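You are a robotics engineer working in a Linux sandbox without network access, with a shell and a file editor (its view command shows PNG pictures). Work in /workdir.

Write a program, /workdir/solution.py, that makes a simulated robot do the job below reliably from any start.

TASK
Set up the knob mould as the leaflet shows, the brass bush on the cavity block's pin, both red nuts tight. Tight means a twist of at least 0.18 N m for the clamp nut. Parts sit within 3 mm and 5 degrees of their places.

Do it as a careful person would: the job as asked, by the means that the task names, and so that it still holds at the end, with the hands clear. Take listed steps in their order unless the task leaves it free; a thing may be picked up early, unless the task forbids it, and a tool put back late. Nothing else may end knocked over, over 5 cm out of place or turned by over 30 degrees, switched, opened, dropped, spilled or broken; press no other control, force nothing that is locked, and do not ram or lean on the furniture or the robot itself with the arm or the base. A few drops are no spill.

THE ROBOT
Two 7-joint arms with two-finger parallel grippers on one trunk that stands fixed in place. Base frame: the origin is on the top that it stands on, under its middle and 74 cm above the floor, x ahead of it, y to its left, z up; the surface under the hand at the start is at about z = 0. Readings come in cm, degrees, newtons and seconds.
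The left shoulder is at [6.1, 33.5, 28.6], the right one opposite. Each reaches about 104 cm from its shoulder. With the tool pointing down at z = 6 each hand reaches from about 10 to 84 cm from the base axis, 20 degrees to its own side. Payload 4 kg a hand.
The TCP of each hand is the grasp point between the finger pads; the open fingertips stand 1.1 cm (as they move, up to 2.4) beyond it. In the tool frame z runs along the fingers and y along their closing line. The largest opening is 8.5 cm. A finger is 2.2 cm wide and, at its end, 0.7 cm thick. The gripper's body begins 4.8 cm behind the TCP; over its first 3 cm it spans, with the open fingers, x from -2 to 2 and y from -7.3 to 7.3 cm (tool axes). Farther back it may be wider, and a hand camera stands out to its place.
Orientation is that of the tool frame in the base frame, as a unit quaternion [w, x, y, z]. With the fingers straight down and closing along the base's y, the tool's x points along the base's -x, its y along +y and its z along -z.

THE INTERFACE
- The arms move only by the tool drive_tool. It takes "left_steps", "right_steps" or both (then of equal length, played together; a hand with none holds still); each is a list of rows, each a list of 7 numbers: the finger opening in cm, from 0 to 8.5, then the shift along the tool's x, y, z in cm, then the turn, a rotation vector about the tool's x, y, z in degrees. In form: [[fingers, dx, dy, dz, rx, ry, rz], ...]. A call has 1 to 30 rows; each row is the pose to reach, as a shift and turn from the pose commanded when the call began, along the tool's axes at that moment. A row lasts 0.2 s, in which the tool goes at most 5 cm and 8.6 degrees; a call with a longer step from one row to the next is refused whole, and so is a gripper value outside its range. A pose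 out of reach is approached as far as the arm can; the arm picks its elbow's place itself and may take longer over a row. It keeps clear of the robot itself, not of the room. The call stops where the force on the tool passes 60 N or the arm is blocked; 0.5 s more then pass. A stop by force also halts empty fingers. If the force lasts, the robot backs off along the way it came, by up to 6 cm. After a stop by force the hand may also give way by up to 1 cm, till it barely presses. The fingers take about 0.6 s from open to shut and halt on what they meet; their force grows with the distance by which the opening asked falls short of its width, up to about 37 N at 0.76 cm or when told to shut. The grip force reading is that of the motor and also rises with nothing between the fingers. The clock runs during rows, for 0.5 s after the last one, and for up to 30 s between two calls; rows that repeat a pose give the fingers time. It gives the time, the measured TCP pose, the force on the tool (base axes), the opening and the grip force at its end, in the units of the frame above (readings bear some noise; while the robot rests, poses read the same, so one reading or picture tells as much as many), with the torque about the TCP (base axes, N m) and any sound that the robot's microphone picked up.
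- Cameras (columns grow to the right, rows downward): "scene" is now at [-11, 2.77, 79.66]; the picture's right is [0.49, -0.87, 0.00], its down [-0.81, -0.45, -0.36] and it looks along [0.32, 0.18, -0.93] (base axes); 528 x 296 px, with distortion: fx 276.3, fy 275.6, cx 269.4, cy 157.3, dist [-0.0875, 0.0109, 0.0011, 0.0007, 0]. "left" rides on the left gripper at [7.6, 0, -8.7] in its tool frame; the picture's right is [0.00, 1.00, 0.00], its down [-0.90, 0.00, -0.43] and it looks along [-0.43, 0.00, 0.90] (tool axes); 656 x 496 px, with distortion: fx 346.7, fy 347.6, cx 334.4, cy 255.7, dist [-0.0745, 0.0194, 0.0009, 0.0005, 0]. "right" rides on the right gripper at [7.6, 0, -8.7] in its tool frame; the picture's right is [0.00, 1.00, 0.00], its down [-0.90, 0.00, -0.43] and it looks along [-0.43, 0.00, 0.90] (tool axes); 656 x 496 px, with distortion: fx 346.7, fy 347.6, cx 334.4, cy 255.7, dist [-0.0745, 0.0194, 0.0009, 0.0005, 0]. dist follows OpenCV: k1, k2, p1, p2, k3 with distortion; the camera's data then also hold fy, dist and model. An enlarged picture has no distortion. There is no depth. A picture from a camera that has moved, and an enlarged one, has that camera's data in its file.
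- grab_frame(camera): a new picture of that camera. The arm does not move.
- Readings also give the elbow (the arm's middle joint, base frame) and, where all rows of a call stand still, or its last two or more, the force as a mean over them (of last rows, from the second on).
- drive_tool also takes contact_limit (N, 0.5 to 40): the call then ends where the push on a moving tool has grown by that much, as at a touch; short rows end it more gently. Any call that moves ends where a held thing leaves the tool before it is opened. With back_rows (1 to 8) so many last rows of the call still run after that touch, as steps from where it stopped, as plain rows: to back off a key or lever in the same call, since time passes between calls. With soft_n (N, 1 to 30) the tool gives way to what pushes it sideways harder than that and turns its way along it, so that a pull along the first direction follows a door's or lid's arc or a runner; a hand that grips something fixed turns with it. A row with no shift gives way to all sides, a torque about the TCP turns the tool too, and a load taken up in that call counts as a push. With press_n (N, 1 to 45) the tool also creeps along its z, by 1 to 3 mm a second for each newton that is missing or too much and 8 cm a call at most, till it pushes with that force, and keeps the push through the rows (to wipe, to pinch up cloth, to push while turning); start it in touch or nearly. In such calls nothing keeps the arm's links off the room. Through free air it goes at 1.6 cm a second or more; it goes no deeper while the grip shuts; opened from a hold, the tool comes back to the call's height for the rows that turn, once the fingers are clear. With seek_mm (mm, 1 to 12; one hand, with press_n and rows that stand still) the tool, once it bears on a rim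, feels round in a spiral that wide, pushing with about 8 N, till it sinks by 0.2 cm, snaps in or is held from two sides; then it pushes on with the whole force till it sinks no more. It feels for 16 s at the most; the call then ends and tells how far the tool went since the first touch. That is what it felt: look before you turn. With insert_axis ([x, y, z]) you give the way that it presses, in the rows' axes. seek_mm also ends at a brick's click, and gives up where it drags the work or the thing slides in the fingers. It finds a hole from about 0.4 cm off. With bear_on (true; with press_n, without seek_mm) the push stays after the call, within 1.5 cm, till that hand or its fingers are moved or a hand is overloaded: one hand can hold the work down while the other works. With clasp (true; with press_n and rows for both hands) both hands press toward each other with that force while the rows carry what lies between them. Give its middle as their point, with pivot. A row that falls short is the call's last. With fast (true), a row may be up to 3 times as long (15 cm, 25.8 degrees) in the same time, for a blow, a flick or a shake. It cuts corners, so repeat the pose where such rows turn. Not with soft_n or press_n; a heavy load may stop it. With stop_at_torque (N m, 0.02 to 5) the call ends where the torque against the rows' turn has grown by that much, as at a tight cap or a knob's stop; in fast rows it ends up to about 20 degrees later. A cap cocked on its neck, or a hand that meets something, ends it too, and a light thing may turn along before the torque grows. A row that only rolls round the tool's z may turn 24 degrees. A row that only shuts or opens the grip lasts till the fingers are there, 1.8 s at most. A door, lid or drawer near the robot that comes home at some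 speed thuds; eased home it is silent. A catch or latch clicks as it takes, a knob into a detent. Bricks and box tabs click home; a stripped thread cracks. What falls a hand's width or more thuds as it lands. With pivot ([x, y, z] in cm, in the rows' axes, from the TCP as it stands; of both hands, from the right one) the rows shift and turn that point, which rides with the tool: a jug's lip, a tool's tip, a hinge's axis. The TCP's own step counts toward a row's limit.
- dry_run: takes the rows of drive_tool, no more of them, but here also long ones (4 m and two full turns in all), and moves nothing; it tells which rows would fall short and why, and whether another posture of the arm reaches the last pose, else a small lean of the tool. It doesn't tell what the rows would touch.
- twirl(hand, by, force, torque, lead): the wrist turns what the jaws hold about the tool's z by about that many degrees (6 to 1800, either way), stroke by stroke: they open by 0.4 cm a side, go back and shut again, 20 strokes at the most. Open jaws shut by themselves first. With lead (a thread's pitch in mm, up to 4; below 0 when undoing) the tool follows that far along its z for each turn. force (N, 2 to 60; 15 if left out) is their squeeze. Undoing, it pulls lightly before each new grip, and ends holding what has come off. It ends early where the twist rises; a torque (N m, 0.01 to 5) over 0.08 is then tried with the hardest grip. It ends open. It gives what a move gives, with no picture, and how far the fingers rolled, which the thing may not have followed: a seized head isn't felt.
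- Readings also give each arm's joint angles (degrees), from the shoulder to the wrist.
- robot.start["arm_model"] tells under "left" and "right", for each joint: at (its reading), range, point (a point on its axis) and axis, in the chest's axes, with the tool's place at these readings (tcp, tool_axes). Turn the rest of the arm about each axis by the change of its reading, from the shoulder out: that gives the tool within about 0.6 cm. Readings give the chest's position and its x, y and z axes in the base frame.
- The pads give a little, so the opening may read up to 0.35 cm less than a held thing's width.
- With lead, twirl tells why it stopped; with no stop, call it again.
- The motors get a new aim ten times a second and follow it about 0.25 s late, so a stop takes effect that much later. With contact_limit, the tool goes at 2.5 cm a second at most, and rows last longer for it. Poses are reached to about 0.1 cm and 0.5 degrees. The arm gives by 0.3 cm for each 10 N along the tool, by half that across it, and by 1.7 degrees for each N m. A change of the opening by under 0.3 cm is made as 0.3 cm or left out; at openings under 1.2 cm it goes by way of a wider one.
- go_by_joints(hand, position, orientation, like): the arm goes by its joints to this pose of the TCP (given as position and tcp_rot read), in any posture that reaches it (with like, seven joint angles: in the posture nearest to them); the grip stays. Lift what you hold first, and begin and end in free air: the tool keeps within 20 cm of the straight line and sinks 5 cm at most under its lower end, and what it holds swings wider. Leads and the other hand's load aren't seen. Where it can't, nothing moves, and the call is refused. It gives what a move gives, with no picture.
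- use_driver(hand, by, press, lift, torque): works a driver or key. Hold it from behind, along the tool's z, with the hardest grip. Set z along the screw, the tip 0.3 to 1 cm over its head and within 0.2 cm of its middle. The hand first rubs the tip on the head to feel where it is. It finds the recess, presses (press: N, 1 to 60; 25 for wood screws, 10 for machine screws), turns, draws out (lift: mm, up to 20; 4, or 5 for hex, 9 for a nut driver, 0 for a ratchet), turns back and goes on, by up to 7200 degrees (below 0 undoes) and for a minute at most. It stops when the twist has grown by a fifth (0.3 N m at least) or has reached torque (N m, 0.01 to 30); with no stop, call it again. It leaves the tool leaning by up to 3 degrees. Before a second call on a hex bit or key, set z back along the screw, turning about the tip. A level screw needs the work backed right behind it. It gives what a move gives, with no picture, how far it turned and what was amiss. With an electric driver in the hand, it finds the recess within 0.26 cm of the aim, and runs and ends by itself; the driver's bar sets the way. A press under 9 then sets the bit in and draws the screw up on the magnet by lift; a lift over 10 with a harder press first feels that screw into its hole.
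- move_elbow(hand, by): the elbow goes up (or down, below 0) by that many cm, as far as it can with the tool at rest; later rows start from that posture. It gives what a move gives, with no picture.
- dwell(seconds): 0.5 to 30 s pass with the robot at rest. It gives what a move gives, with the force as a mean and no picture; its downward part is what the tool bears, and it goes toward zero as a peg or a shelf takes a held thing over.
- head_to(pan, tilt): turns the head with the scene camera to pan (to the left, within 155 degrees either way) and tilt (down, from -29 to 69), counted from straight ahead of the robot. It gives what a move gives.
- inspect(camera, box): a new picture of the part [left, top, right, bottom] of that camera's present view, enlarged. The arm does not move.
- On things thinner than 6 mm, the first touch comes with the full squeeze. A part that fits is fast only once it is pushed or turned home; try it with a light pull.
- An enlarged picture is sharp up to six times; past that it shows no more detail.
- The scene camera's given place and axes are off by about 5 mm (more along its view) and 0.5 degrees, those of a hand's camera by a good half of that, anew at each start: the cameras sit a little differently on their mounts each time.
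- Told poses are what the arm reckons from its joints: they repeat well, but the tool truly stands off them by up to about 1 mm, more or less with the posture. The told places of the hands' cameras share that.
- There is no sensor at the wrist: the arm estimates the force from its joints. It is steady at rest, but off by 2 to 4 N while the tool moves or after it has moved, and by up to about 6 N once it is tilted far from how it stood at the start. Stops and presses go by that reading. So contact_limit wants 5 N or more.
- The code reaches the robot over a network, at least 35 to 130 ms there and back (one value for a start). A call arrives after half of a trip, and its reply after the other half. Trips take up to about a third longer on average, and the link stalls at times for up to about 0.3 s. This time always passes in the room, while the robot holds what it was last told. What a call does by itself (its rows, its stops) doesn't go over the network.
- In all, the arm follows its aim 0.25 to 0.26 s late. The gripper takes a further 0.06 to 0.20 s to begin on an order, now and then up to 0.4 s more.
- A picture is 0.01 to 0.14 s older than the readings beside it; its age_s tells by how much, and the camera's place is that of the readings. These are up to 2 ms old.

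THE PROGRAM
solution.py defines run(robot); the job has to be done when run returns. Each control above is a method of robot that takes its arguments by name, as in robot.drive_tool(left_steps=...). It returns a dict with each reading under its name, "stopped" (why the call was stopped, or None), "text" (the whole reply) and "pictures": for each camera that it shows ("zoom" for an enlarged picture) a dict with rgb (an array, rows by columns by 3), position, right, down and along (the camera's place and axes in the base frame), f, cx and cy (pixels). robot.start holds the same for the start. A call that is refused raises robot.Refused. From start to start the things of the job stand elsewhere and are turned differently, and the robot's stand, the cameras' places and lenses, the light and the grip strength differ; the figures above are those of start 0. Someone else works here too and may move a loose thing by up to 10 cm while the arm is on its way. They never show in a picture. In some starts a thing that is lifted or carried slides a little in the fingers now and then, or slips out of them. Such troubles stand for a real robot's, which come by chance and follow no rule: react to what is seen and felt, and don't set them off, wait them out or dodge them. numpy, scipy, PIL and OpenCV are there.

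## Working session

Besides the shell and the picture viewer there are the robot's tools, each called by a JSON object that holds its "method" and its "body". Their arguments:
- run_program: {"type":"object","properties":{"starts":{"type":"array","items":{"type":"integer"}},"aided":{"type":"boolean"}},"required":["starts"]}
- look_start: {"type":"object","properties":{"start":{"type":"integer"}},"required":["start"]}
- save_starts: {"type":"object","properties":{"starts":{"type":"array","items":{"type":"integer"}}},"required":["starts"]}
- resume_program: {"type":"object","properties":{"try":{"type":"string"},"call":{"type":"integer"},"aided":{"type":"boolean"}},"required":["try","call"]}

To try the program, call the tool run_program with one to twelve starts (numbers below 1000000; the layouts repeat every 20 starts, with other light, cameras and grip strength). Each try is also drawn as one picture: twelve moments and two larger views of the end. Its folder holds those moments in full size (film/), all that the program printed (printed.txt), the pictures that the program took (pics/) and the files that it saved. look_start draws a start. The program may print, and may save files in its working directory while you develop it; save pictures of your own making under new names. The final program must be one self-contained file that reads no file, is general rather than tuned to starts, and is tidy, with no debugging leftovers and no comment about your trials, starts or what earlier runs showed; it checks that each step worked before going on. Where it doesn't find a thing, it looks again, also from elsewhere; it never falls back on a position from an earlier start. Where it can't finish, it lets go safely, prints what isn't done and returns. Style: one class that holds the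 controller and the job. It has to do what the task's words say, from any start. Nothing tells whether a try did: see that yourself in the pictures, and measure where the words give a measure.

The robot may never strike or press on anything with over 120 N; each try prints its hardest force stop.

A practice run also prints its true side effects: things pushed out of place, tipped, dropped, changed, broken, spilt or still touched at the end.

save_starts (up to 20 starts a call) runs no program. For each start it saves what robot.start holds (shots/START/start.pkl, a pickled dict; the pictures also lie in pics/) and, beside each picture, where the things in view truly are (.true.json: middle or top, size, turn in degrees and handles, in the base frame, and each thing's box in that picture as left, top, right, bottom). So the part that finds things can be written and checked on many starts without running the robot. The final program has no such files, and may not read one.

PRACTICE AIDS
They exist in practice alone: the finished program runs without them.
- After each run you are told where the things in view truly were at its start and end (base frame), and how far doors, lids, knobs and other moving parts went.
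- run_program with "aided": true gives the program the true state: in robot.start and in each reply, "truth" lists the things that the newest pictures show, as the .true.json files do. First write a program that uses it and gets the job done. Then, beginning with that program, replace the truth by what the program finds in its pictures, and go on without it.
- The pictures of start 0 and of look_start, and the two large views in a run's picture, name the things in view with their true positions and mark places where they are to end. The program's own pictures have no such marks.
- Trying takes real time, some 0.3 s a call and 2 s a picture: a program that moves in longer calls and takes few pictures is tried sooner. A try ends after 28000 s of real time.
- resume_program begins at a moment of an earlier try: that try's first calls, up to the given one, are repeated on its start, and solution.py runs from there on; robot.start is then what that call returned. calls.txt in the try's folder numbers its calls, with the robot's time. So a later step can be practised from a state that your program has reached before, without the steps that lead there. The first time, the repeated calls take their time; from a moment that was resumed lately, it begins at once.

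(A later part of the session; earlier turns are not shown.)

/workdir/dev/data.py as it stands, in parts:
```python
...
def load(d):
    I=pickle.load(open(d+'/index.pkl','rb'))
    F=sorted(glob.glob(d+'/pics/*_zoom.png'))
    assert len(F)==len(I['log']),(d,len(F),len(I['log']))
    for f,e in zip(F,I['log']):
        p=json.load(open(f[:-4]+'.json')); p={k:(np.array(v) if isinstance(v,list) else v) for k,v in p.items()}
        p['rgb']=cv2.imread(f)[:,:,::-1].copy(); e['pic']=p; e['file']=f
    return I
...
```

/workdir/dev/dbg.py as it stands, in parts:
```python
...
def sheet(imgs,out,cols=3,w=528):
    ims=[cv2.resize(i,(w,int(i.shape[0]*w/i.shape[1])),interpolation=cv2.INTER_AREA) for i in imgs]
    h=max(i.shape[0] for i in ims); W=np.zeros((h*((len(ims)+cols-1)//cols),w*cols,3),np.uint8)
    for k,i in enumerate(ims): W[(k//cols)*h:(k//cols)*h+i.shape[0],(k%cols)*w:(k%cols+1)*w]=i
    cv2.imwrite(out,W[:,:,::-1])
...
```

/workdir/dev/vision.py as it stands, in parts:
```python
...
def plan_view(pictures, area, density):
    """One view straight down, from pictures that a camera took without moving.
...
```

```bash
cd /workdir; cat dev/lib1.py; cat dev/dbg.py; cat dev/data.py; cat dev/t1.py; cat dev/cal0.py
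```

```text
import numpy as np, json, math, pickle
from scipy.spatial.transform import Rotation
DOWN=np.diag([-1.,1,-1])
def rot(v): return Rotation.from_rotvec(np.asarray(v,float),degrees=True).as_matrix()
def rotvec(R): return Rotation.from_matrix(R).as_rotvec(degrees=True)
def frame(p=(0,0,0),R=np.eye(3)):
    T=np.eye(4); T[:3,:3]=R; T[:3,3]=p; return T
def inv(T): return frame(-T[:3,:3].T@T[:3,3],T[:3,:3].T)
def wrap(a): return (a+180)%360-180
def heading(v): return math.degrees(math.atan2(v[1],v[0]))
def swing(a,b):
    c=np.cross(a,b); s=np.linalg.norm(c)
    return c/s*math.degrees(math.atan2(s,np.dot(a,b))) if s>1e-9 else np.zeros(3)
def down(az,lean=0):
    "az: heading of the camera side (tool x)"
    return rot([0,0,az+180])@DOWN@rot([0,lean,0])
SH={'left':np.array([6.1,33.5,28.6]),'right':np.array([6.1,-33.5,28.6])}
SIDE={'left':1,'right':-1}
def split(h,T):
    sw=swing([0,0,-1],T[:3,2]); az=heading(rot(sw).T@T[:3,0])
    w=T[:3,3]-30.95*T[:3,2]-SH[h]
    return sw,az,heading(w),np.linalg.norm(w)
def reach(h,T):
    sw,az,b,d=split(h,T)
    return 27.5<d<68 and abs(wrap(az-b))<160
class Ctl:
    def __init__(s,robot):
        s.r=robot; s.last=dict(robot.start); s.log=[]; s.truth={}
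        s.g={h:min(8.5,robot.start.get(h+'_gripper_width',8.5)) for h in SH}
    def init_cams(s):
        s.lens={k:{a:b for a,b in p.items() if a!='rgb'} for k,p in s.r.start['pictures'].items()}
        s.mount={h:inv(s.pose(h))@s.camT(s.lens[h]) for h in SH}
    def camT(s,p): return frame(p['position'],np.array([p['right'],p['down'],p['along']]).T)
    def pose(s,h):
        q=s.last[h+'_tcp_rot']
        return frame(s.last[h+'_position'],Rotation.from_quat([*q[1:],q[0]]).as_matrix())
    def note(s,r):
        s.last.update(r); return r
    def path(s,h,A,B,step=4.0):
        sw0,az0,b0,_=split(h,A); sw1,az1,b1,_=split(h,B)
        j7=-SIDE[h]*s.last[h+'_joint angles'][6]
        psi0=j7+wrap(az0-b0-j7); turn=wrap(az1-b1)-psi0+b1-b0
        if abs(wrap(turn))<20 and abs(psi0+wrap(turn)-b1+b0)<185: turn=wrap(turn)
        a,b=A[:3,3]-SH[h],B[:3,3]-SH[h]
        r0,r1,h0,h1=np.hypot(*a[:2]),np.hypot(*b[:2]),np.radians(heading(a)),np.radians(heading(b))
        L=np.linalg.norm([r1-r0,max(r0,r1)*(h1-h0),b[2]-a[2]])
        n=max(1,math.ceil(max(L/step,(abs(turn)+np.linalg.norm(sw1-sw0))/8.2)))
        out=[]
        for k in np.arange(1,n+1)/n:
            r,hh=r0+k*(r1-r0),h0+k*(h1-h0)
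            out.append(frame(SH[h]+[r*np.cos(hh),r*np.sin(hh),a[2]+k*(b[2]-a[2])],rot(sw0+k*(sw1-sw0))@down(az0+k*turn)))
        return out
    def rows(s,h,poses,A):
        return [[float(x) for x in (s.g[h],*D[:3,3],*rotvec(D[:3,:3]))] for D in (inv(A)@T for T in poses)]
    def move(s,h,T,step=4.0,fine=0,**kw):
        P=s.path(h,s.pose(h),T,step); A=s.pose(h)
        for i in range(0,len(P),20):
            r=s.note(s.r.drive_tool(**{h+'_steps':s.rows(h,P[i:i+20],A)},**kw))
            A=P[min(i+19,len(P)-1)]
            e=s.pose(h)[:3,3]-A[:3,3]
            if r['stopped']: return r
            if np.linalg.norm(e)>0.5 and not kw: raise RuntimeError('short %s\n%s'%(e,r['text']))
        for _ in range(fine):
            r=s.note(s.r.drive_tool(**{h+'_steps':s.rows(h,[T],s.pose(h))}))
        return r
    def err(s,h,T):
        D=inv(T)@s.pose(h); return np.r_[D[:3,3],rotvec(D[:3,:3])].round(2)
    def ok(s,h,T):
        P=s.path(h,s.pose(h),T); P=P[::-3][::-1]
        if len(P)>7: pass
        t=s.r.dry_run(**{h+'_steps':s.rows(h,P,s.pose(h))})['text']
        if 'every row' not in t: print('dry',h,T[:3,3].round(1),round(split(h,T)[1]),t[:160])
        return 'every row' in t
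    def grip(s,h,g):
        s.g[h]=g
        return s.note(s.r.drive_tool(**{h+'_steps':[[g,0,0,0,0,0,0]]}))
    def rel(s,h,rows,**kw):
        return s.note(s.r.drive_tool(**{h+'_steps':[[s.g[h],*map(float,w)] for w in rows]},**kw))
    def st(s,h,tag=''):
        L=s.last
        extra=[l[:230] for l in L['text'].split('\n') if not l.startswith(('t:','left','right','chest','head'))]
        print(tag,'t',L['t'],L[h+'_position'],'F',L[h+'_ft_force'],'T',L[h+'_torque'],'w',L[h+'_gripper_width'],L[h+'_grasp_force'],extra)
    def shot(s,cam,box,tag):
        r=s.r.inspect(camera=cam,box=[int(b) for b in box])
        for t in r.get('truth',[]):
            if 'size' in t: s.truth[(t['name'],tuple(t['centre']))]=t
        s.log.append(dict(tag=tag,cam=cam,tool=s.pose(cam) if cam in SH else None,w=s.last.get(cam+'_gripper_width'),truth=r.get('truth')))
        return r
    def zoom(s,h,P,half,tag=''):
        C=s.pose(h)@s.mount[h]; q=(inv(C)@[*P,1])[:3]; L=s.lens[h]
        x=q[:2]/q[2]; x=x*(1+L['dist'][0]*x@x); u,v=x*L['f']+[L['cx'],L['cy']]; k=max(41,half*L['f']/q[2])
        return s.shot(h,(max(0,u-k*1.32),max(0,v-k),min(655,u+k*1.32),min(495,v+k)),tag)
    def park(s,h):
        T=s.pose(h)
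        if T[2,3]<20:
            T[2,3]=20; s.move(h,T)
        s.move(h,frame([34,SIDE[h]*46,33],down(-SIDE[h]*90)))
    def save(s):
        pickle.dump(dict(log=s.log,truth=list(s.truth.values()),mount=s.mount,lens=s.lens),open('index.pkl','wb'))
from vision import *
def pview(p): return make_view(p['rgb'],p['f'],(p['cx'],p['cy']),camera_pose(p))
def draw(view,items,img=None):
    img=view.rgb.copy() if img is None else img
    for kind,pose in items:
        _,at,_,_=seen_edges(kind,view,inverse(view.pose)@pose)
        for a in at: cv2.circle(img,(int(a[0]*16),int(a[1]*16)),14,(0,255,255) if kind!='guide pin' else (255,0,255),-1,cv2.LINE_AA,4)
    return img
def sheet(imgs,out,cols=3,w=528):
    ims=[cv2.resize(i,(w,int(i.shape[0]*w/i.shape[1])),interpolation=cv2.INTER_AREA) for i in imgs]
    h=max(i.shape[0] for i in ims); W=np.zeros((h*((len(ims)+cols-1)//cols),w*cols,3),np.uint8)
    for k,i in enumerate(ims): W[(k//cols)*h:(k//cols)*h+i.shape[0],(k%cols)*w:(k%cols+1)*w]=i
    cv2.imwrite(out,W[:,:,::-1])
NAME={'mould bolster':'bolster','upper mould half':'upper half','mould kit board':'board'}
def tpose(t):
    R=rot([0,0,t['yaw']+(90 if 'board' in t['name'] else 0)]); z=t['centre'][2]-t['size'][2]/2
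    if t['tilt']==0: z=0 if z<0.6 else 1.2
    return frame([*t['centre'][:2],z],R)
import glob,pickle,json,numpy as np,cv2
def load(d):
    I=pickle.load(open(d+'/index.pkl','rb'))
    F=sorted(glob.glob(d+'/pics/*_zoom.png'))
    assert len(F)==len(I['log']),(d,len(F),len(I['log']))
    for f,e in zip(F,I['log']):
        p=json.load(open(f[:-4]+'.json')); p={k:(np.array(v) if isinstance(v,list) else v) for k,v in p.items()}
        p['rgb']=cv2.imread(f)[:,:,::-1].copy(); e['pic']=p; e['file']=f
    return I
DIRS=sorted(glob.glob('/workdir/runs/008_*')+glob.glob('/workdir/runs/009_*')+glob.glob('/workdir/runs/010_*'),key=lambda d:int(d.split('start')[1])%20)
from dbg import *; from data import *
import time
acc=[];st={}
C=pickle.load(open('cal0.pkl','rb'))
for i,d in enumerate(DIRS):
    I=load(d); t0=time.time()
    v=plan_view([e['pic'] for e in I['log'] if e['tag']=='tile'],(0,56,-52,52),14)
    s=reduced(v,3/14)
    sc,P=max((slide('board',s,frame([30,0,0],rot([0,0,a])),25)[0] for a in range(-12,13,2)),key=lambda c:c[0])
    P=refine('board',[reduced(v,.5)],P,[2,2,1,.5,.5,3],(1.5,1,.6,.4,.3)); P=refine('board',[v],P,[2,2,1,.5,.5,3],(.3,.2,.15))
    t=[t for t in I['truth'] if 'board' in t['name']][0]
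    print(i,round(sc,2),round(support('board',v,P),2),(P[:3,3]-[*t['centre'][:2],0]).round(2),round(heading(P[:3,0])-t['yaw']-90,1),round(tilt(P),1),round(time.time()-t0,1))
    g=np.stack(np.meshgrid(np.arange(16,-16,-.05),np.arange(35,-35,-.05),indexing='ij'),-1); g=np.dstack([g,np.full(g.shape[:2],2.4)])
    acc.append(cv2.remap(v.rgb,project(v,apply(P,g)).astype(np.float32),None,cv2.INTER_LINEAR))
    def stat(name,v,pts):
        c=sample(v.colour,project(v,pts)); 
        st.setdefault(name,[]).append(np.median(np.c_[c[:,0],np.degrees(np.arctan2(c[:,2],c[:,1])),np.hypot(c[:,1],c[:,2]),np.hypot(c[:,1],c[:,2])/(c[:,0]+16)],0))
    stat('wood',v,apply(P,np.random.uniform(-1,1,(300,3))*[13,32,0]+[0,0,1.2]))
    a=np.linspace(0,6.28,30)
    for e in I['log']:
        if e['tag'] in('cavity block','brass bush','sprue bush','clamp nut'):
            t=min([t for t in I['truth'] if t['name']==e['tag']],key=lambda t:np.linalg.norm(t['centre'][:2]-e['tool'][:2,3]))
            if t['tilt']: continue
            k=t['name']; r,z={'cavity block':(1.7,2.2),'brass bush':(.7,1.5),'sprue bush':(1.1,1.9),'clamp nut':(.9,1.4)}[k]
            hv=pview(e['pic']); hv.pose=hv.pose@twist(C[i,e['cam']][0][:6])
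            for nm,w in(('hand',hv),('scene',v)):
                Q=slide(k,reduced(w,14/scale_at(w,t['centre'])),tpose(t),2)[0][1]
                stat(k+' '+nm,w,apply(Q,np.c_[r*np.cos(a),r*np.sin(a),0*a+z]))
for k in sorted(st): print(k,np.min(st[k],0).round(2),np.median(st[k],0).round(2),np.max(st[k],0).round(2))
cv2.imwrite('../m0.png',np.median(acc,0).astype(np.uint8)[:,:,::-1])
from dbg import *; from data import *
import shapes,sys
def first(kind,v,pose,tilts):
    s=reduced(v,12/scale_at(v,pose[:3,3])); best=None
    for t in tilts:
        P=frame(pose[:3,3]-[0,0,0.55*(t>0)],rot([0,-t,0])@pose[:3,:3])
        sc,P=slide(kind,s,P,1.5)[0]
        P=refine(kind,[s],P,[1,1,.5,5,5,5],(.5,.4,.3,.2,.15))
        sc=support(kind,s,P)
        if best is None or sc>best[0]: best=(sc,P)
    return best
def calib(views,P):
    def L(x): return [inverse(v.pose@twist(x[:6]))@P@twist(x[6:]) for v in views]
    Ps=[]
    for v in views:
        s=reduced(v,12/scale_at(v,P[:3,3])); Q=slide('bolster',s,P,1.5)[0][1]; Ps.append(refine('bolster',[v],Q,[1,1,1,5,5,5]))
    from scipy.optimize import least_squares
    pts=np.array([[7,3.6,2],[-7,3.6,2],[7,-3.6,2],[-7,-3.6,2]])
    def res(x): return np.r_[np.concatenate([(apply(l,pts)-apply(inverse(v.pose)@Q,pts)).ravel()/0.05 for l,v,Q in zip(L(x),views,Ps)]),x[:3]/.3,x[3:6]/.3]
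    x0=least_squares(res,np.zeros(12),loss='soft_l1').x
    x=x0+adjust('bolster',views,lambda d:L(x0+d),[.3]*3+[.5]*3+[1]*3+[3]*3,(.12,.08,.05,.04))
    return x,P@twist(x[6:]),Ps,res(x)[:-6].std()*.05
if __name__=='__main__':
  out={}; ims=[]
  for i,d in enumerate(DIRS):
    I=load(d); t=[t for t in I['truth'] if 'bolster' in t['name']][0]
    for h in('left','right'):
        V=[pview(e['pic']) for e in I['log'] if e['tag']=='cal' and e['cam']==h]
        P=tpose(t); P[2,3]=1.2
        sc,P=first('bolster',V[0],P,(0,6,12))
        x,P,Ps,r=calib(V,P); out[i,h]=(x,P,Ps)
        for v in V: v.pose=v.pose@twist(x[:6])
        print(i,h[0],x[:6].round(2),(apply(P,[0,0,3.4])-t['centre']).round(2),round(tilt(P)-t['tilt'],1),round(wrap(2*(heading(P[:3,0])-t['yaw']))/2,1),round(r,3),np.round([support('bolster',v,P) for v in V],2).min())
        if i in(1,) and h=='left': ims=[draw(v,[('bolster',P)]) for v in V]
  pickle.dump(out,open('cal0.pkl','wb'))
  sheet(ims[2:],'../m0.png',2,656)
```

```bash
cd /workdir; cat solution.py | tail -90; ls runs; ls shots | head -30; ls shots/0; python3 -c "
import pickle
s=pickle.load(open('shots/0/start.pkl','rb'))
print(s.keys()); print(s['text'][:3000]); print({k:{a:b for a,b in p.items() if a!='rgb'} for k,p in s['pictures'].items()}); print(s['arm_model'])"
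```

```text
    def __init__(s,robot):
        s.r=robot; s.last=dict(robot.start); s.log=[]; s.truth={}
        s.g={h:min(8.5,robot.start.get(h+'_gripper_width',8.5)) for h in SH}
    def init_cams(s):
        s.lens={k:{a:b for a,b in p.items() if a!='rgb'} for k,p in s.r.start['pictures'].items()}
        s.mount={h:inv(s.pose(h))@s.camT(s.lens[h]) for h in SH}
    def camT(s,p): return frame(p['position'],np.array([p['right'],p['down'],p['along']]).T)
    def pose(s,h):
        q=s.last[h+'_tcp_rot']
        return frame(s.last[h+'_position'],Rotation.from_quat([*q[1:],q[0]]).as_matrix())
    def note(s,r):
        s.last.update(r); return r
    def path(s,h,A,B,step=4.0):
        sw0,az0,b0,_=split(h,A); sw1,az1,b1,_=split(h,B)
        j7=-SIDE[h]*s.last[h+'_joint angles'][6]
        psi0=j7+wrap(az0-b0-j7); turn=wrap(az1-b1)-psi0+b1-b0
        if abs(wrap(turn))<20 and abs(psi0+wrap(turn)-b1+b0)<185: turn=wrap(turn)
        a,b=A[:3,3]-SH[h],B[:3,3]-SH[h]
        r0,r1,h0,h1=np.hypot(*a[:2]),np.hypot(*b[:2]),np.radians(heading(a)),np.radians(heading(b))
        L=np.linalg.norm([r1-r0,max(r0,r1)*(h1-h0),b[2]-a[2]])
        n=max(1,math.ceil(max(L/step,(abs(turn)+np.linalg.norm(sw1-sw0))/8.2)))
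        out=[]
        for k in np.arange(1,n+1)/n:
            r,hh=r0+k*(r1-r0),h0+k*(h1-h0)
            out.append(frame(SH[h]+[r*np.cos(hh),r*np.sin(hh),a[2]+k*(b[2]-a[2])],rot(sw0+k*(sw1-sw0))@down(az0+k*turn)))
        return out
    def rows(s,h,poses,A):
        return [[float(x) for x in (s.g[h],*D[:3,3],*rotvec(D[:3,:3]))] for D in (inv(A)@T for T in poses)]
    def move(s,h,T,step=4.0,fine=0,**kw):
        P=s.path(h,s.pose(h),T,step); A=s.pose(h)
        for i in range(0,len(P),20):
            r=s.note(s.r.drive_tool(**{h+'_steps':s.rows(h,P[i:i+20],A)},**kw))
            A=P[min(i+19,len(P)-1)]
            e=s.pose(h)[:3,3]-A[:3,3]
            if r['stopped']: return r
            if np.linalg.norm(e)>0.5 and not kw: raise RuntimeError('short %s\n%s'%(e,r['text']))
        for _ in range(fine):
            r=s.note(s.r.drive_tool(**{h+'_steps':s.rows(h,[T],s.pose(h))}))
        return r
    def err(s,h,T):
        D=inv(T)@s.pose(h); return np.r_[D[:3,3],rotvec(D[:3,:3])].round(2)
    def ok(s,h,T):
        P=s.path(h,s.pose(h),T); P=P[::-3][::-1]
        if len(P)>7: pass
        t=s.r.dry_run(**{h+'_steps':s.rows(h,P,s.pose(h))})['text']
        if 'every row' not in t: print('dry',h,T[:3,3].round(1),round(split(h,T)[1]),t[:160])
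        return 'every row' in t
    def grip(s,h,g):
        s.g[h]=g
        return s.note(s.r.drive_tool(**{h+'_steps':[[g,0,0,0,0,0,0]]}))
    def rel(s,h,rows,**kw):
        return s.note(s.r.drive_tool(**{h+'_steps':[[s.g[h],*map(float,w)] for w in rows]},**kw))
    def st(s,h,tag=''):
        L=s.last
        extra=[l[:230] for l in L['text'].split('\n') if not l.startswith(('t:','left','right','chest','head'))]
        print(tag,'t',L['t'],L[h+'_position'],'F',L[h+'_ft_force'],'T',L[h+'_torque'],'w',L[h+'_gripper_width'],L[h+'_grasp_force'],extra)
    def shot(s,cam,box,tag):
        r=s.r.inspect(camera=cam,box=[int(b) for b in box])
        for t in r.get('truth',[]):
            if 'size' in t: s.truth[(t['name'],tuple(t['centre']))]=t
        s.log.append(dict(tag=tag,cam=cam,tool=s.pose(cam) if cam in SH else None,w=s.last.get(cam+'_gripper_width'),truth=r.get('truth')))
        return r
    def zoom(s,h,P,half,tag=''):
        C=s.pose(h)@s.mount[h]; q=(inv(C)@[*P,1])[:3]; L=s.lens[h]
        x=q[:2]/q[2]; x=x*(1+L['dist'][0]*x@x); u,v=x*L['f']+[L['cx'],L['cy']]; k=max(41,half*L['f']/q[2])
        return s.shot(h,(max(0,u-k*1.32),max(0,v-k),min(655,u+k*1.32),min(495,v+k)),tag)
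    def park(s,h):
        T=s.pose(h)
        if T[2,3]<20:
            T[2,3]=20; s.move(h,T)
        s.move(h,frame([34,SIDE[h]*46,33],down(-SIDE[h]*90)))
    def save(s):
        pickle.dump(dict(log=s.log,truth=list(s.truth.values()),mount=s.mount,lens=s.lens),open('index.pkl','wb'))
def tip(w): return 2.43-5.715*(1-math.sqrt(1-((w/2-0.6)/5.715)**2))
def run(robot):
    c=Ctl(robot); h='right'; c.g[h]=0
    def truth(n):
        r=robot.inspect(camera='scene',box=[180,120,290,200])
        print('   ',[(t['name'],t['centre'],t['yaw'],t['tilt'],t['foot_top_z']) for t in r['truth'] if t['name'] in n])
    for f in (15,25,35):
        c.rel(h,[[0,0,.3*i,0,0,0] for i in range(1,8)],contact_limit=f); c.st(h,'push %d'%f); truth(['sprue bush'])
    c.grip(h,4.2); T=c.pose(h); T[2,3]=14; c.move(h,T); c.grip(h,0)
    T[2,3]=10.3; c.move(h,T)
    c.note(robot.drive_tool(right_steps=[[0,0,0,0,0,0,0]]*15,press_n=45)); c.st(h,'press'); truth(['sprue bush'])
    c.note(robot.dwell(seconds=1)); c.st(h,'dwell'); c.rel(h,[[0,0,-4,0,0,0]]); c.st(h,'up'); T[2,3]=14; c.move(h,T)
    c.g[h]=4.3; T=frame([39.4,13.7,14],down(90)); c.move(h,T); T[2,3]=1.2+.5+tip(2.7); c.move(h,T); c.grip(h,0)
    T[2,3]=14; c.move(h,T); T[:3,3]=[29.4,5.4,14]; c.move(h,T); T[2,3]=11.4; c.move(h,T,fine=1)
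    c.rel(h,[[0,0,.3*i,0,0,0] for i in range(1,12)],contact_limit=8); c.st(h,'nut'); truth(['clamp nut'])
    for k in range(3):
        c.note(robot.twirl(hand=h,by=1440,force=15,torque=0.28,lead=1.25)); c.st(h,'twirl'); truth(['clamp nut','mould bolster'])
002_start1
003_start1
004_start0
005_start6
006_start6
007_start6
008_start14
009_start20
009_start21
009_start22
009_start23
009_start24
009_start25
009_start26
009_start27
009_start28
009_start29
010_start30
010_start31
010_start32
010_start33
010_start35
010_start36
010_start37
010_start38
010_start39
011_start6
012_start6
013_start6
0
1
10
11
12
13
14
15
16
17
18
19
2
3
4
5
6
7
8
9
pics
start.pkl
dict_keys(['stopped', 'text', 't', 'left_position', 'left_tcp_rot', 'left_ft_force', 'left_torque', 'left_gripper_width', 'left_grasp_force', 'left_joint angles', 'left_elbow', 'right_position', 'right_tcp_rot', 'right_ft_force', 'right_torque', 'right_gripper_width', 'right_grasp_force', 'right_joint angles', 'right_elbow', 'chest position', 'chest axes', 'head pan, tilt', 'pictures', 'arm_model'])
t: 0.0
left_position: [48.54, 50.6, 32.92]
left_tcp_rot: [0.0, 0.0, 1.0, 0.001]
left_ft_force: [0.0, 0.0, 0.0]
left_torque: [-0.01, 0.01, -0.01]
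left_gripper_width: 8.53
left_grasp_force: 0.0
left_joint angles: [6.1, 23.9, 45.0, 78.0, -16.7, 84.8, -142.1]
left_elbow: [23.38, 31.91, 66.92]
right_position: [37.65, 0.41, 27.57]
right_tcp_rot: [0.001, 0.001, 1.0, 0.0]
right_ft_force: [0.0, 0.3, 0.0]
right_torque: [-0.03, 0.01, -0.01]
right_gripper_width: 8.53
right_grasp_force: 0.0
right_joint angles: [46.0, 22.2, -0.6, 84.5, 0.3, 73.3, 133.3]
right_elbow: [17.39, -22.0, 67.6]
chest position: [-0.01, -0.01, 28.59]
chest axes: [[1.0, 0.0, 0.0], [0.0, 1.0, 0.0], [0.0, 0.0, 1.0]]
head pan, tilt: [29.1, 68.8]
{'scene': {'position': array([-11.  ,   2.77,  79.66]), 'right': array([ 0.4857, -0.8741,  0.    ]), 'down': array([-0.8147, -0.4527, -0.3624]), 'along': array([ 0.3168,  0.176 , -0.932 ]), 'f': 276.3, 'cx': 269.4, 'cy': 157.3, 'fy': 275.6, 'dist': array([-0.0875,  0.0109,  0.0011,  0.0007,  0.    ]), 'model': 'radial', 'age_s': 0.036}, 'right': {'position': array([30.06,  0.42, 36.3 ]), 'right': array([ 2.3e-03,  1.0e+00, -5.0e-04]), 'down': array([ 0.9022, -0.0018,  0.4312]), 'along': array([ 0.4312, -0.0014, -0.9022]), 'f': 346.7, 'cx': 334.4, 'cy': 255.7, 'fy': 347.6, 'dist': array([-0.0745,  0.0194,  0.0009,  0.0005,  0.    ]), 'model': 'radial', 'age_s': 0.024}, 'left': {'position': array([40.87, 50.58, 41.64]), 'right': array([8.e-04, 1.e+00, 6.e-04]), 'down': array([ 0.9024, -0.001 ,  0.4309]), 'along': array([ 4.309e-01,  2.000e-04, -9.024e-01]), 'f': 346.7, 'cx': 334.4, 'cy': 255.7, 'fy': 347.6, 'dist': array([-0.0745,  0.0194,  0.0009,  0.0005,  0.    ]), 'model': 'radial', 'age_s': 0.047}}
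{'left': {'at': [6.13, 23.9, 45.02, 77.96, -16.68, 84.8, -142.15], 'range': [[-175.0, 175.0], [-126.0, 126.0], [-175.0, 175.0], [2.0, 145.0], [-175.0, 175.0], [-117.0, 117.0], [-175.0, 175.0]], 'point': [[6.0, 33.0, -12.83], [6.06, 33.53, 0.0], [14.6, 33.26, 19.24], [23.44, 31.86, 38.29], [40.19, 44.11, 36.24], [48.53, 50.57, 35.29], [48.55, 50.58, 18.55]], 'axis': [[0.0, 0.0, -1.0], [0.1067, 0.9943, 0.0], [0.4029, -0.0432, 0.9142], [-0.5675, 0.7718, 0.2866], [0.7863, 0.6114, -0.0895], [-0.6138, 0.7895, 0.0008], [0.0004, 0.0013, -1.0]], 'slides': [False, False, False, False, False, False, False], 'tcp': [48.55, 50.6, 4.34], 'tool_axes': [[-1.0, -0.0002, -0.0004], [-0.0002, 1.0, 0.0013], [0.0004, 0.0013, -1.0]]}, 'right': {'at': [46.0, 22.17, -0.58, 84.49, 0.26, 73.28, 133.31], 'range': [[-175.0, 175.0], [-126.0, 126.0], [-175.0, 175.0], [2.0, 145.0], [-175.0, 175.0], [-117.0, 117.0], [-175.0, 175.0]], 'point': [[6.0, -33.0, -12.83], [6.39, -33.37, 0.0], [12.36, -28.1, 19.49], [17.41, -21.95, 38.97], [30.67, -7.01, 33.0], [37.63, 0.38, 29.96], [37.63, 0.4, 13.21]], 'axis': [[0.0, 0.0, 1.0], [-0.7194, 0.6946, 0.0], [-0.2622, -0.2715, -0.926], [-0.7259, 0.6878, 0.0038], [-0.6582, -0.6962, 0.2867], [-0.7268, 0.6869, -0.0005], [-0.0011, -0.0004, 1.0]], 'slides': [False, False, False, False, False, False, False], 'tcp': [37.65, 0.41, -0.99], 'tool_axes': [[-1.0, 0.0013, -0.0011], [0.0013, 1.0, 0.0004], [0.0011, 0.0004, -1.0]]}}
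```

View /workdir/start0/pics/000_scene.png

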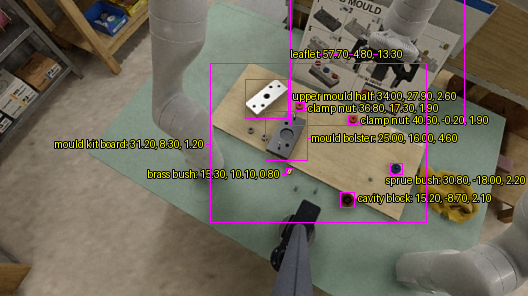

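```bash
cd /workdir/dev; cat > t2.py <<'E'
from dbg import *; from data import *
ims=[]
for i,d in enumerate(DIRS):
    I=load(d)
    print(i,' | '.join('%s %s y%.0f t%.0f'%(t['name'][:9],np.round(t['centre'],1).tolist(),t['yaw'],t['tilt']) for t in sorted(I['truth'],key=lambda t:t['name']) if t['name'] not in('leaflet',)))
    if i in (0,14):
        v=plan_view([e['pic'] for e in I['log'] if e['tag']=='tile'],(0,56,-52,52),14); ims.append(v.rgb)
print(I['truth'][0]); print([ (e['tag'],e['cam']) for e in I['log']])
sheet(ims,'../m0.png',1,1456)
E
python3 t2.py
```

```text
0 brass bus [15.3, 10.1, 0.8] y-88 t90 | cavity bl [15.2, -8.7, 2.1] y-135 t21 | clamp nut [40.6, -0.2, 1.9] y144 t0 | clamp nut [36.8, 17.3, 1.9] y-71 t0 | guide pin [13.2, 0.4, 2.0] y161 t0 | guide pin [11.2, 5.8, 2.0] y128 t0 | mould bol [25.0, 16.0, 4.6] y-178 t0 | mould kit [31.2, 8.2, 1.2] y-91 t0 | sprue bus [30.8, -18.0, 2.2] y-85 t0 | upper mou [34.0, 27.9, 2.6] y-18 t0
1 brass bus [20.5, -12.7, 0.8] y-90 t0 | cavity bl [30.0, -14.0, 2.7] y-109 t0 | clamp nut [47.0, -8.8, 1.9] y-169 t0 | clamp nut [41.8, 4.9, 1.9] y93 t0 | guide pin [29.4, -0.7, 3.2] y59 t0 | guide pin [30.0, 29.3, 3.2] y73 t0 | mould bol [20.3, 2.6, 4.3] y-109 t11 | mould kit [35.9, 1.0, 1.2] y-90 t0 | sprue bus [24.5, -24.7, 2.2] y75 t0 | upper mou [42.3, 23.5, 2.6] y-34 t0
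2 brass bus [30.1, -20.7, 2.0] y80 t0 | cavity bl [24.8, -22.1, 2.7] y111 t0 | clamp nut [34.1, 5.6, 1.9] y-72 t0 | clamp nut [48.4, 0.4, 1.9] y6 t0 | guide pin [17.0, -9.3, 2.0] y-121 t0 | guide pin [20.1, -16.4, 2.0] y-175 t0 | mould bol [24.5, -3.0, 4.6] y104 t0 | mould kit [35.9, -4.0, 1.2] y-90 t0 | sprue bus [34.8, -32.1, 2.2] y-23 t0 | upper mou [42.3, 18.5, 2.6] y-3 t0
3 brass bus [9.9, -13.8, 0.8] y2 t0 | cavity bl [14.3, -15.0, 2.7] y8 t0 | clamp nut [28.8, -11.0, 1.9] y54 t0 | clamp nut [34.5, 10.5, 1.9] y91 t0 | guide pin [11.2, 6.6, 2.0] y-45 t0 | guide pin [11.0, 12.2, 2.0] y-14 t0 | mould bol [20.2, 8.2, 4.6] y81 t0 | mould kit [25.9, 1.0, 1.2] y-90 t0 | sprue bus [23.0, -28.1, 2.2] y-8 t0 | upper mou [30.1, 26.2, 2.6] y-121 t0
4 brass bus [21.2, -2.6, 2.0] y-157 t0 | cavity bl [15.2, 9.2, 2.3] y96 t35 | clamp nut [28.8, -1.6, 1.9] y20 t0 | clamp nut [40.8, 17.5, 1.9] y10 t0 | guide pin [11.5, 19.5, 2.0] y-109 t0 | guide pin [11.8, 12.3, 2.0] y-74 t0 | mould bol [23.8, 9.8, 4.6] y-88 t0 | mould kit [30.3, 10.0, 1.2] y-88 t0 | sprue bus [26.4, -17.1, 2.2] y41 t0 | upper mou [34.9, 35.1, 2.6] y-175 t0
5 brass bus [19.4, -0.1, 0.8] y-52 t0 | cavity bl [16.3, 6.5, 1.5] y83 t0 | clamp nut [32.5, -0.8, 1.9] y-133 t0 | clamp nut [48.9, 11.4, 1.9] y-88 t0 | guide pin [23.5, 14.1, 3.2] y28 t0 | guide pin [18.4, 12.4, 2.0] y51 t0 | mould bol [29.4, 11.0, 4.6] y-90 t0 | mould kit [35.9, 11.0, 1.2] y-90 t0 | sprue bus [35.0, -13.4, 2.2] y68 t0 | upper mou [43.6, 26.8, 2.6] y-51 t0
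6 brass bus [23.3, -7.0, 2.0] y-142 t0 | cavity bl [17.2, 20.1, 1.5] y49 t0 | clamp nut [38.8, 24.3, 1.9] y-156 t0 | clamp nut [39.4, 13.7, 1.9] y98 t0 | guide pin [19.0, -4.5, 2.0] y24 t0 | guide pin [22.7, 7.5, 3.2] y-48 t0 | mould bol [29.4, 11.0, 4.6] y-90 t0 | mould kit [35.9, 11.0, 1.2] y-90 t0 | sprue bus [35.2, -10.5, 2.2] y135 t0 | upper mou [37.4, 38.1, 2.6] y180 t0
7 brass bus [20.2, -10.6, 0.8] y20 t0 | cavity bl [22.9, -5.3, 2.7] y-36 t0 | clamp nut [41.0, 14.6, 1.9] y19 t0 | clamp nut [48.2, -0.9, 1.9] y-17 t0 | guide pin [16.0, 3.5, 2.0] y87 t0 | guide pin [17.4, 12.5, 2.0] y-10 t0 | mould bol [27.9, 8.4, 4.6] y-56 t0 | mould kit [35.9, 6.0, 1.2] y-90 t0 | sprue bus [28.6, -20.8, 2.2] y-151 t0 | upper mou [35.2, 32.8, 2.6] y-175 t0
8 brass bus [21.6, -4.0, 2.0] y29 t0 | cavity bl [22.9, -11.9, 2.7] y-96 t0 | clamp nut [38.5, 25.9, 1.9] y-46 t0 | clamp nut [32.2, 13.5, 1.9] y-8 t0 | guide pin [17.7, 15.9, 2.0] y40 t0 | guide pin [22.4, 15.7, 3.2] y145 t0 | mould bol [28.7, -0.3, 4.6] y-91 t0 | mould kit [35.2, -0.4, 1.2] y-91 t0 | sprue bus [24.1, -30.2, 2.2] y9 t0 | upper mou [42.8, 13.9, 2.6] y12 t0
9 brass bus [27.2, -8.4, 2.0] y148 t0 | cavity bl [21.3, -16.0, 2.7] y61 t0 | clamp nut [44.3, 15.3, 1.9] y-71 t0 | clamp nut [37.0, -6.4, 1.9] y112 t0 | guide pin [17.3, -11.2, 2.0] y-83 t0 | guide pin [21.0, 10.1, 3.2] y-17 t0 | mould bol [17.0, 0.3, 4.1] y161 t6 | mould kit [34.3, 3.7, 1.2] y-91 t0 | sprue bus [35.8, -13.1, 2.2] y50 t0 | upper mou [34.1, 20.4, 2.6] y88 t0
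10 brass bus [18.7, -27.4, 2.0] y28 t0 | cavity bl [23.4, -18.1, 2.7] y-19 t0 | clamp nut [28.7, -10.5, 1.9] y14 t0 | clamp nut [36.3, -15.5, 1.9] y38 t0 | guide pin [21.3, 9.3, 3.2] y-45 t0 | guide pin [12.3, 10.0, 2.0] y108 t0 | mould bol [14.0, -3.5, 4.2] y164 t6 | mould kit [30.3, -5.8, 1.2] y-87 t0 | sprue bus [22.9, -34.9, 2.2] y-152 t0 | upper mou [32.2, 5.0, 2.6] y16 t0
11 brass bus [20.0, -19.5, 0.8] y-105 t0 | cavity bl [30.1, -1.9, 2.7] y-166 t0 | clamp nut [35.5, -11.3, 1.9] y120 t0 | clamp nut [44.6, 2.5, 1.9] y159 t0 | guide pin [21.1, -15.4, 2.0] y-99 t0 | guide pin [28.8, 4.2, 3.2] y-179 t0 | mould bol [18.5, 0.3, 4.0] y120 t6 | mould kit [35.9, 1.0, 1.2] y-90 t0 | sprue bus [39.7, -19.5, 2.2] y9 t0 | upper mou [40.6, 18.8, 2.6] y27 t0
12 brass bus [19.8, -13.5, 0.8] y169 t0 | cavity bl [24.8, -17.0, 2.7] y69 t0 | clamp nut [40.5, -8.1, 1.9] y77 t0 | clamp nut [44.4, 12.0, 1.9] y115 t0 | guide pin [16.7, 4.1, 2.0] y-26 t0 | guide pin [23.6, 17.1, 3.2] y77 t0 | mould bol [18.2, -3.8, 4.1] y-162 t6 | mould kit [35.9, 1.0, 1.2] y-90 t0 | sprue bus [39.5, -17.6, 2.2] y101 t0 | upper mou [35.8, 27.8, 2.6] y103 t0
13 brass bus [25.1, -4.2, 2.0] y23 t0 | cavity bl [13.5, 5.5, 1.5] y-58 t0 | clamp nut [28.2, -18.0, 1.9] y-80 t0 | clamp nut [43.9, -13.2, 1.9] y-168 t0 | guide pin [18.8, -31.0, 3.2] y166 t0 | guide pin [14.9, 0.1, 2.0] y104 t0 | mould bol [14.3, -16.6, 4.1] y-1 t6 | mould kit [31.9, -11.9, 1.2] y-90 t0 | sprue bus [35.5, -25.6, 2.2] y46 t0 | upper mou [28.7, 14.5, 2.6] y-132 t0
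14 brass bus [8.9, -16.8, 0.8] y30 t0 | cavity bl [17.2, -16.7, 2.7] y-29 t0 | clamp nut [36.2, 9.9, 1.9] y-27 t0 | clamp nut [32.5, -9.9, 1.9] y68 t0 | guide pin [18.9, 2.6, 3.2] y127 t0 | guide pin [6.8, 15.5, 2.0] y-32 t0 | mould bol [11.2, 2.1, 4.3] y84 t15 | mould kit [25.9, 1.0, 1.2] y-90 t0 | sprue bus [27.0, -22.8, 2.2] y134 t0 | upper mou [27.0, 15.8, 2.6] y-119 t0
15 brass bus [19.9, -2.8, 0.8] y-48 t0 | cavity bl [25.5, -15.5, 2.7] y76 t0 | clamp nut [43.3, -13.8, 1.9] y124 t0 | clamp nut [37.8, -16.7, 1.9] y118 t0 | guide pin [17.7, 7.3, 2.0] y-127 t0 | guide pin [20.2, -10.5, 2.0] y62 t0 | mould bol [28.3, 1.2, 4.6] y93 t0 | mould kit [35.9, -4.0, 1.2] y-90 t0 | sprue bus [33.0, -27.8, 2.2] y137 t0 | upper mou [39.6, 18.8, 2.6] y27 t0
16 brass bus [14.2, -10.2, 0.8] y-161 t0 | cavity bl [19.5, -12.1, 2.7] y5 t0 | clamp nut [29.3, 4.9, 1.9] y40 t0 | clamp nut [35.1, 11.4, 1.9] y105 t0 | guide pin [25.8, 8.9, 3.2] y155 t0 | guide pin [11.5, 18.6, 2.0] y176 t0 | mould bol [14.3, 8.9, 4.1] y-55 t7 | mould kit [30.9, 6.0, 1.2] y-90 t0 | sprue bus [38.5, -8.3, 2.2] y68 t0 | upper mou [32.3, 21.8, 2.6] y95 t0
17 brass bus [23.1, -2.2, 2.0] y51 t0 | cavity bl [28.6, -4.3, 2.7] y25 t0 | clamp nut [33.5, 4.4, 1.9] y-153 t0 | clamp nut [43.7, 6.9, 1.9] y155 t0 | guide pin [19.4, 0.3, 2.0] y61 t0 | guide pin [30.3, 11.9, 3.2] y12 t0 | mould bol [15.7, 15.3, 4.0] y-52 t6 | mould kit [35.9, 1.0, 1.2] y-90 t0 | sprue bus [24.6, -28.5, 2.2] y122 t0 | upper mou [35.8, 26.5, 2.6] y-177 t0
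18 brass bus [27.1, -18.2, 2.0] y40 t0 | cavity bl [26.6, -11.8, 2.7] y135 t0 | clamp nut [35.7, 7.7, 1.9] y70 t0 | clamp nut [43.7, 1.4, 1.9] y-15 t0 | guide pin [30.3, 23.3, 3.2] y43 t0 | guide pin [18.2, 19.2, 2.0] y-76 t0 | mould bol [21.2, 3.4, 4.2] y105 t12 | mould kit [36.9, 5.2, 1.2] y-90 t0 | sprue bus [27.1, -24.5, 2.2] y-19 t0 | upper mou [44.4, 20.5, 2.6] y-73 t0
19 brass bus [11.4, -0.9, 0.8] y-172 t0 | cavity bl [20.5, -16.1, 2.7] y88 t0 | clamp nut [36.9, -0.9, 1.9] y-80 t0 | clamp nut [27.8, -20.1, 1.9] y75 t0 | guide pin [15.6, -13.1, 2.0] y119 t0 | guide pin [13.6, -27.5, 2.0] y0 t0 | mould bol [21.2, -1.8, 4.5] y3 t1 | mould kit [30.9, -9.0, 1.2] y-90 t0 | sprue bus [30.8, -33.7, 2.2] y-129 t0 | upper mou [32.6, 15.1, 2.6] y102 t0
{'name': 'mould bolster', 'centre': [21.2, -1.8, 4.5], 'size': [14.4, 7.2, 6.8], 'yaw': 3.0, 'tilt': 1, 'foot_top_z': [0.9, 8.0]}
[('whole', 'scene'), ('tile', 'scene'), ('tile', 'scene'), ('tile', 'scene'), ('tile', 'scene'), ('tile', 'scene'), ('tile', 'scene'), ('tile', 'scene'), ('tile', 'scene'), ('tile', 'scene'), ('cal', 'right'), ('cal', 'right'), ('cal', 'right'), ('cal', 'right'), ('cal', 'right'), ('cal', 'right'), ('sprue bush', 'right'), ('clamp nut', 'right'), ('cal', 'left'), ('cal', 'left'), ('cal', 'left'), ('cal', 'left'), ('cal', 'left'), ('cavity block', 'left'), ('upper mould half', 'left'), ('clamp nut', 'left'), ('guide pin', 'left'), ('brass bush', 'left')]
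```

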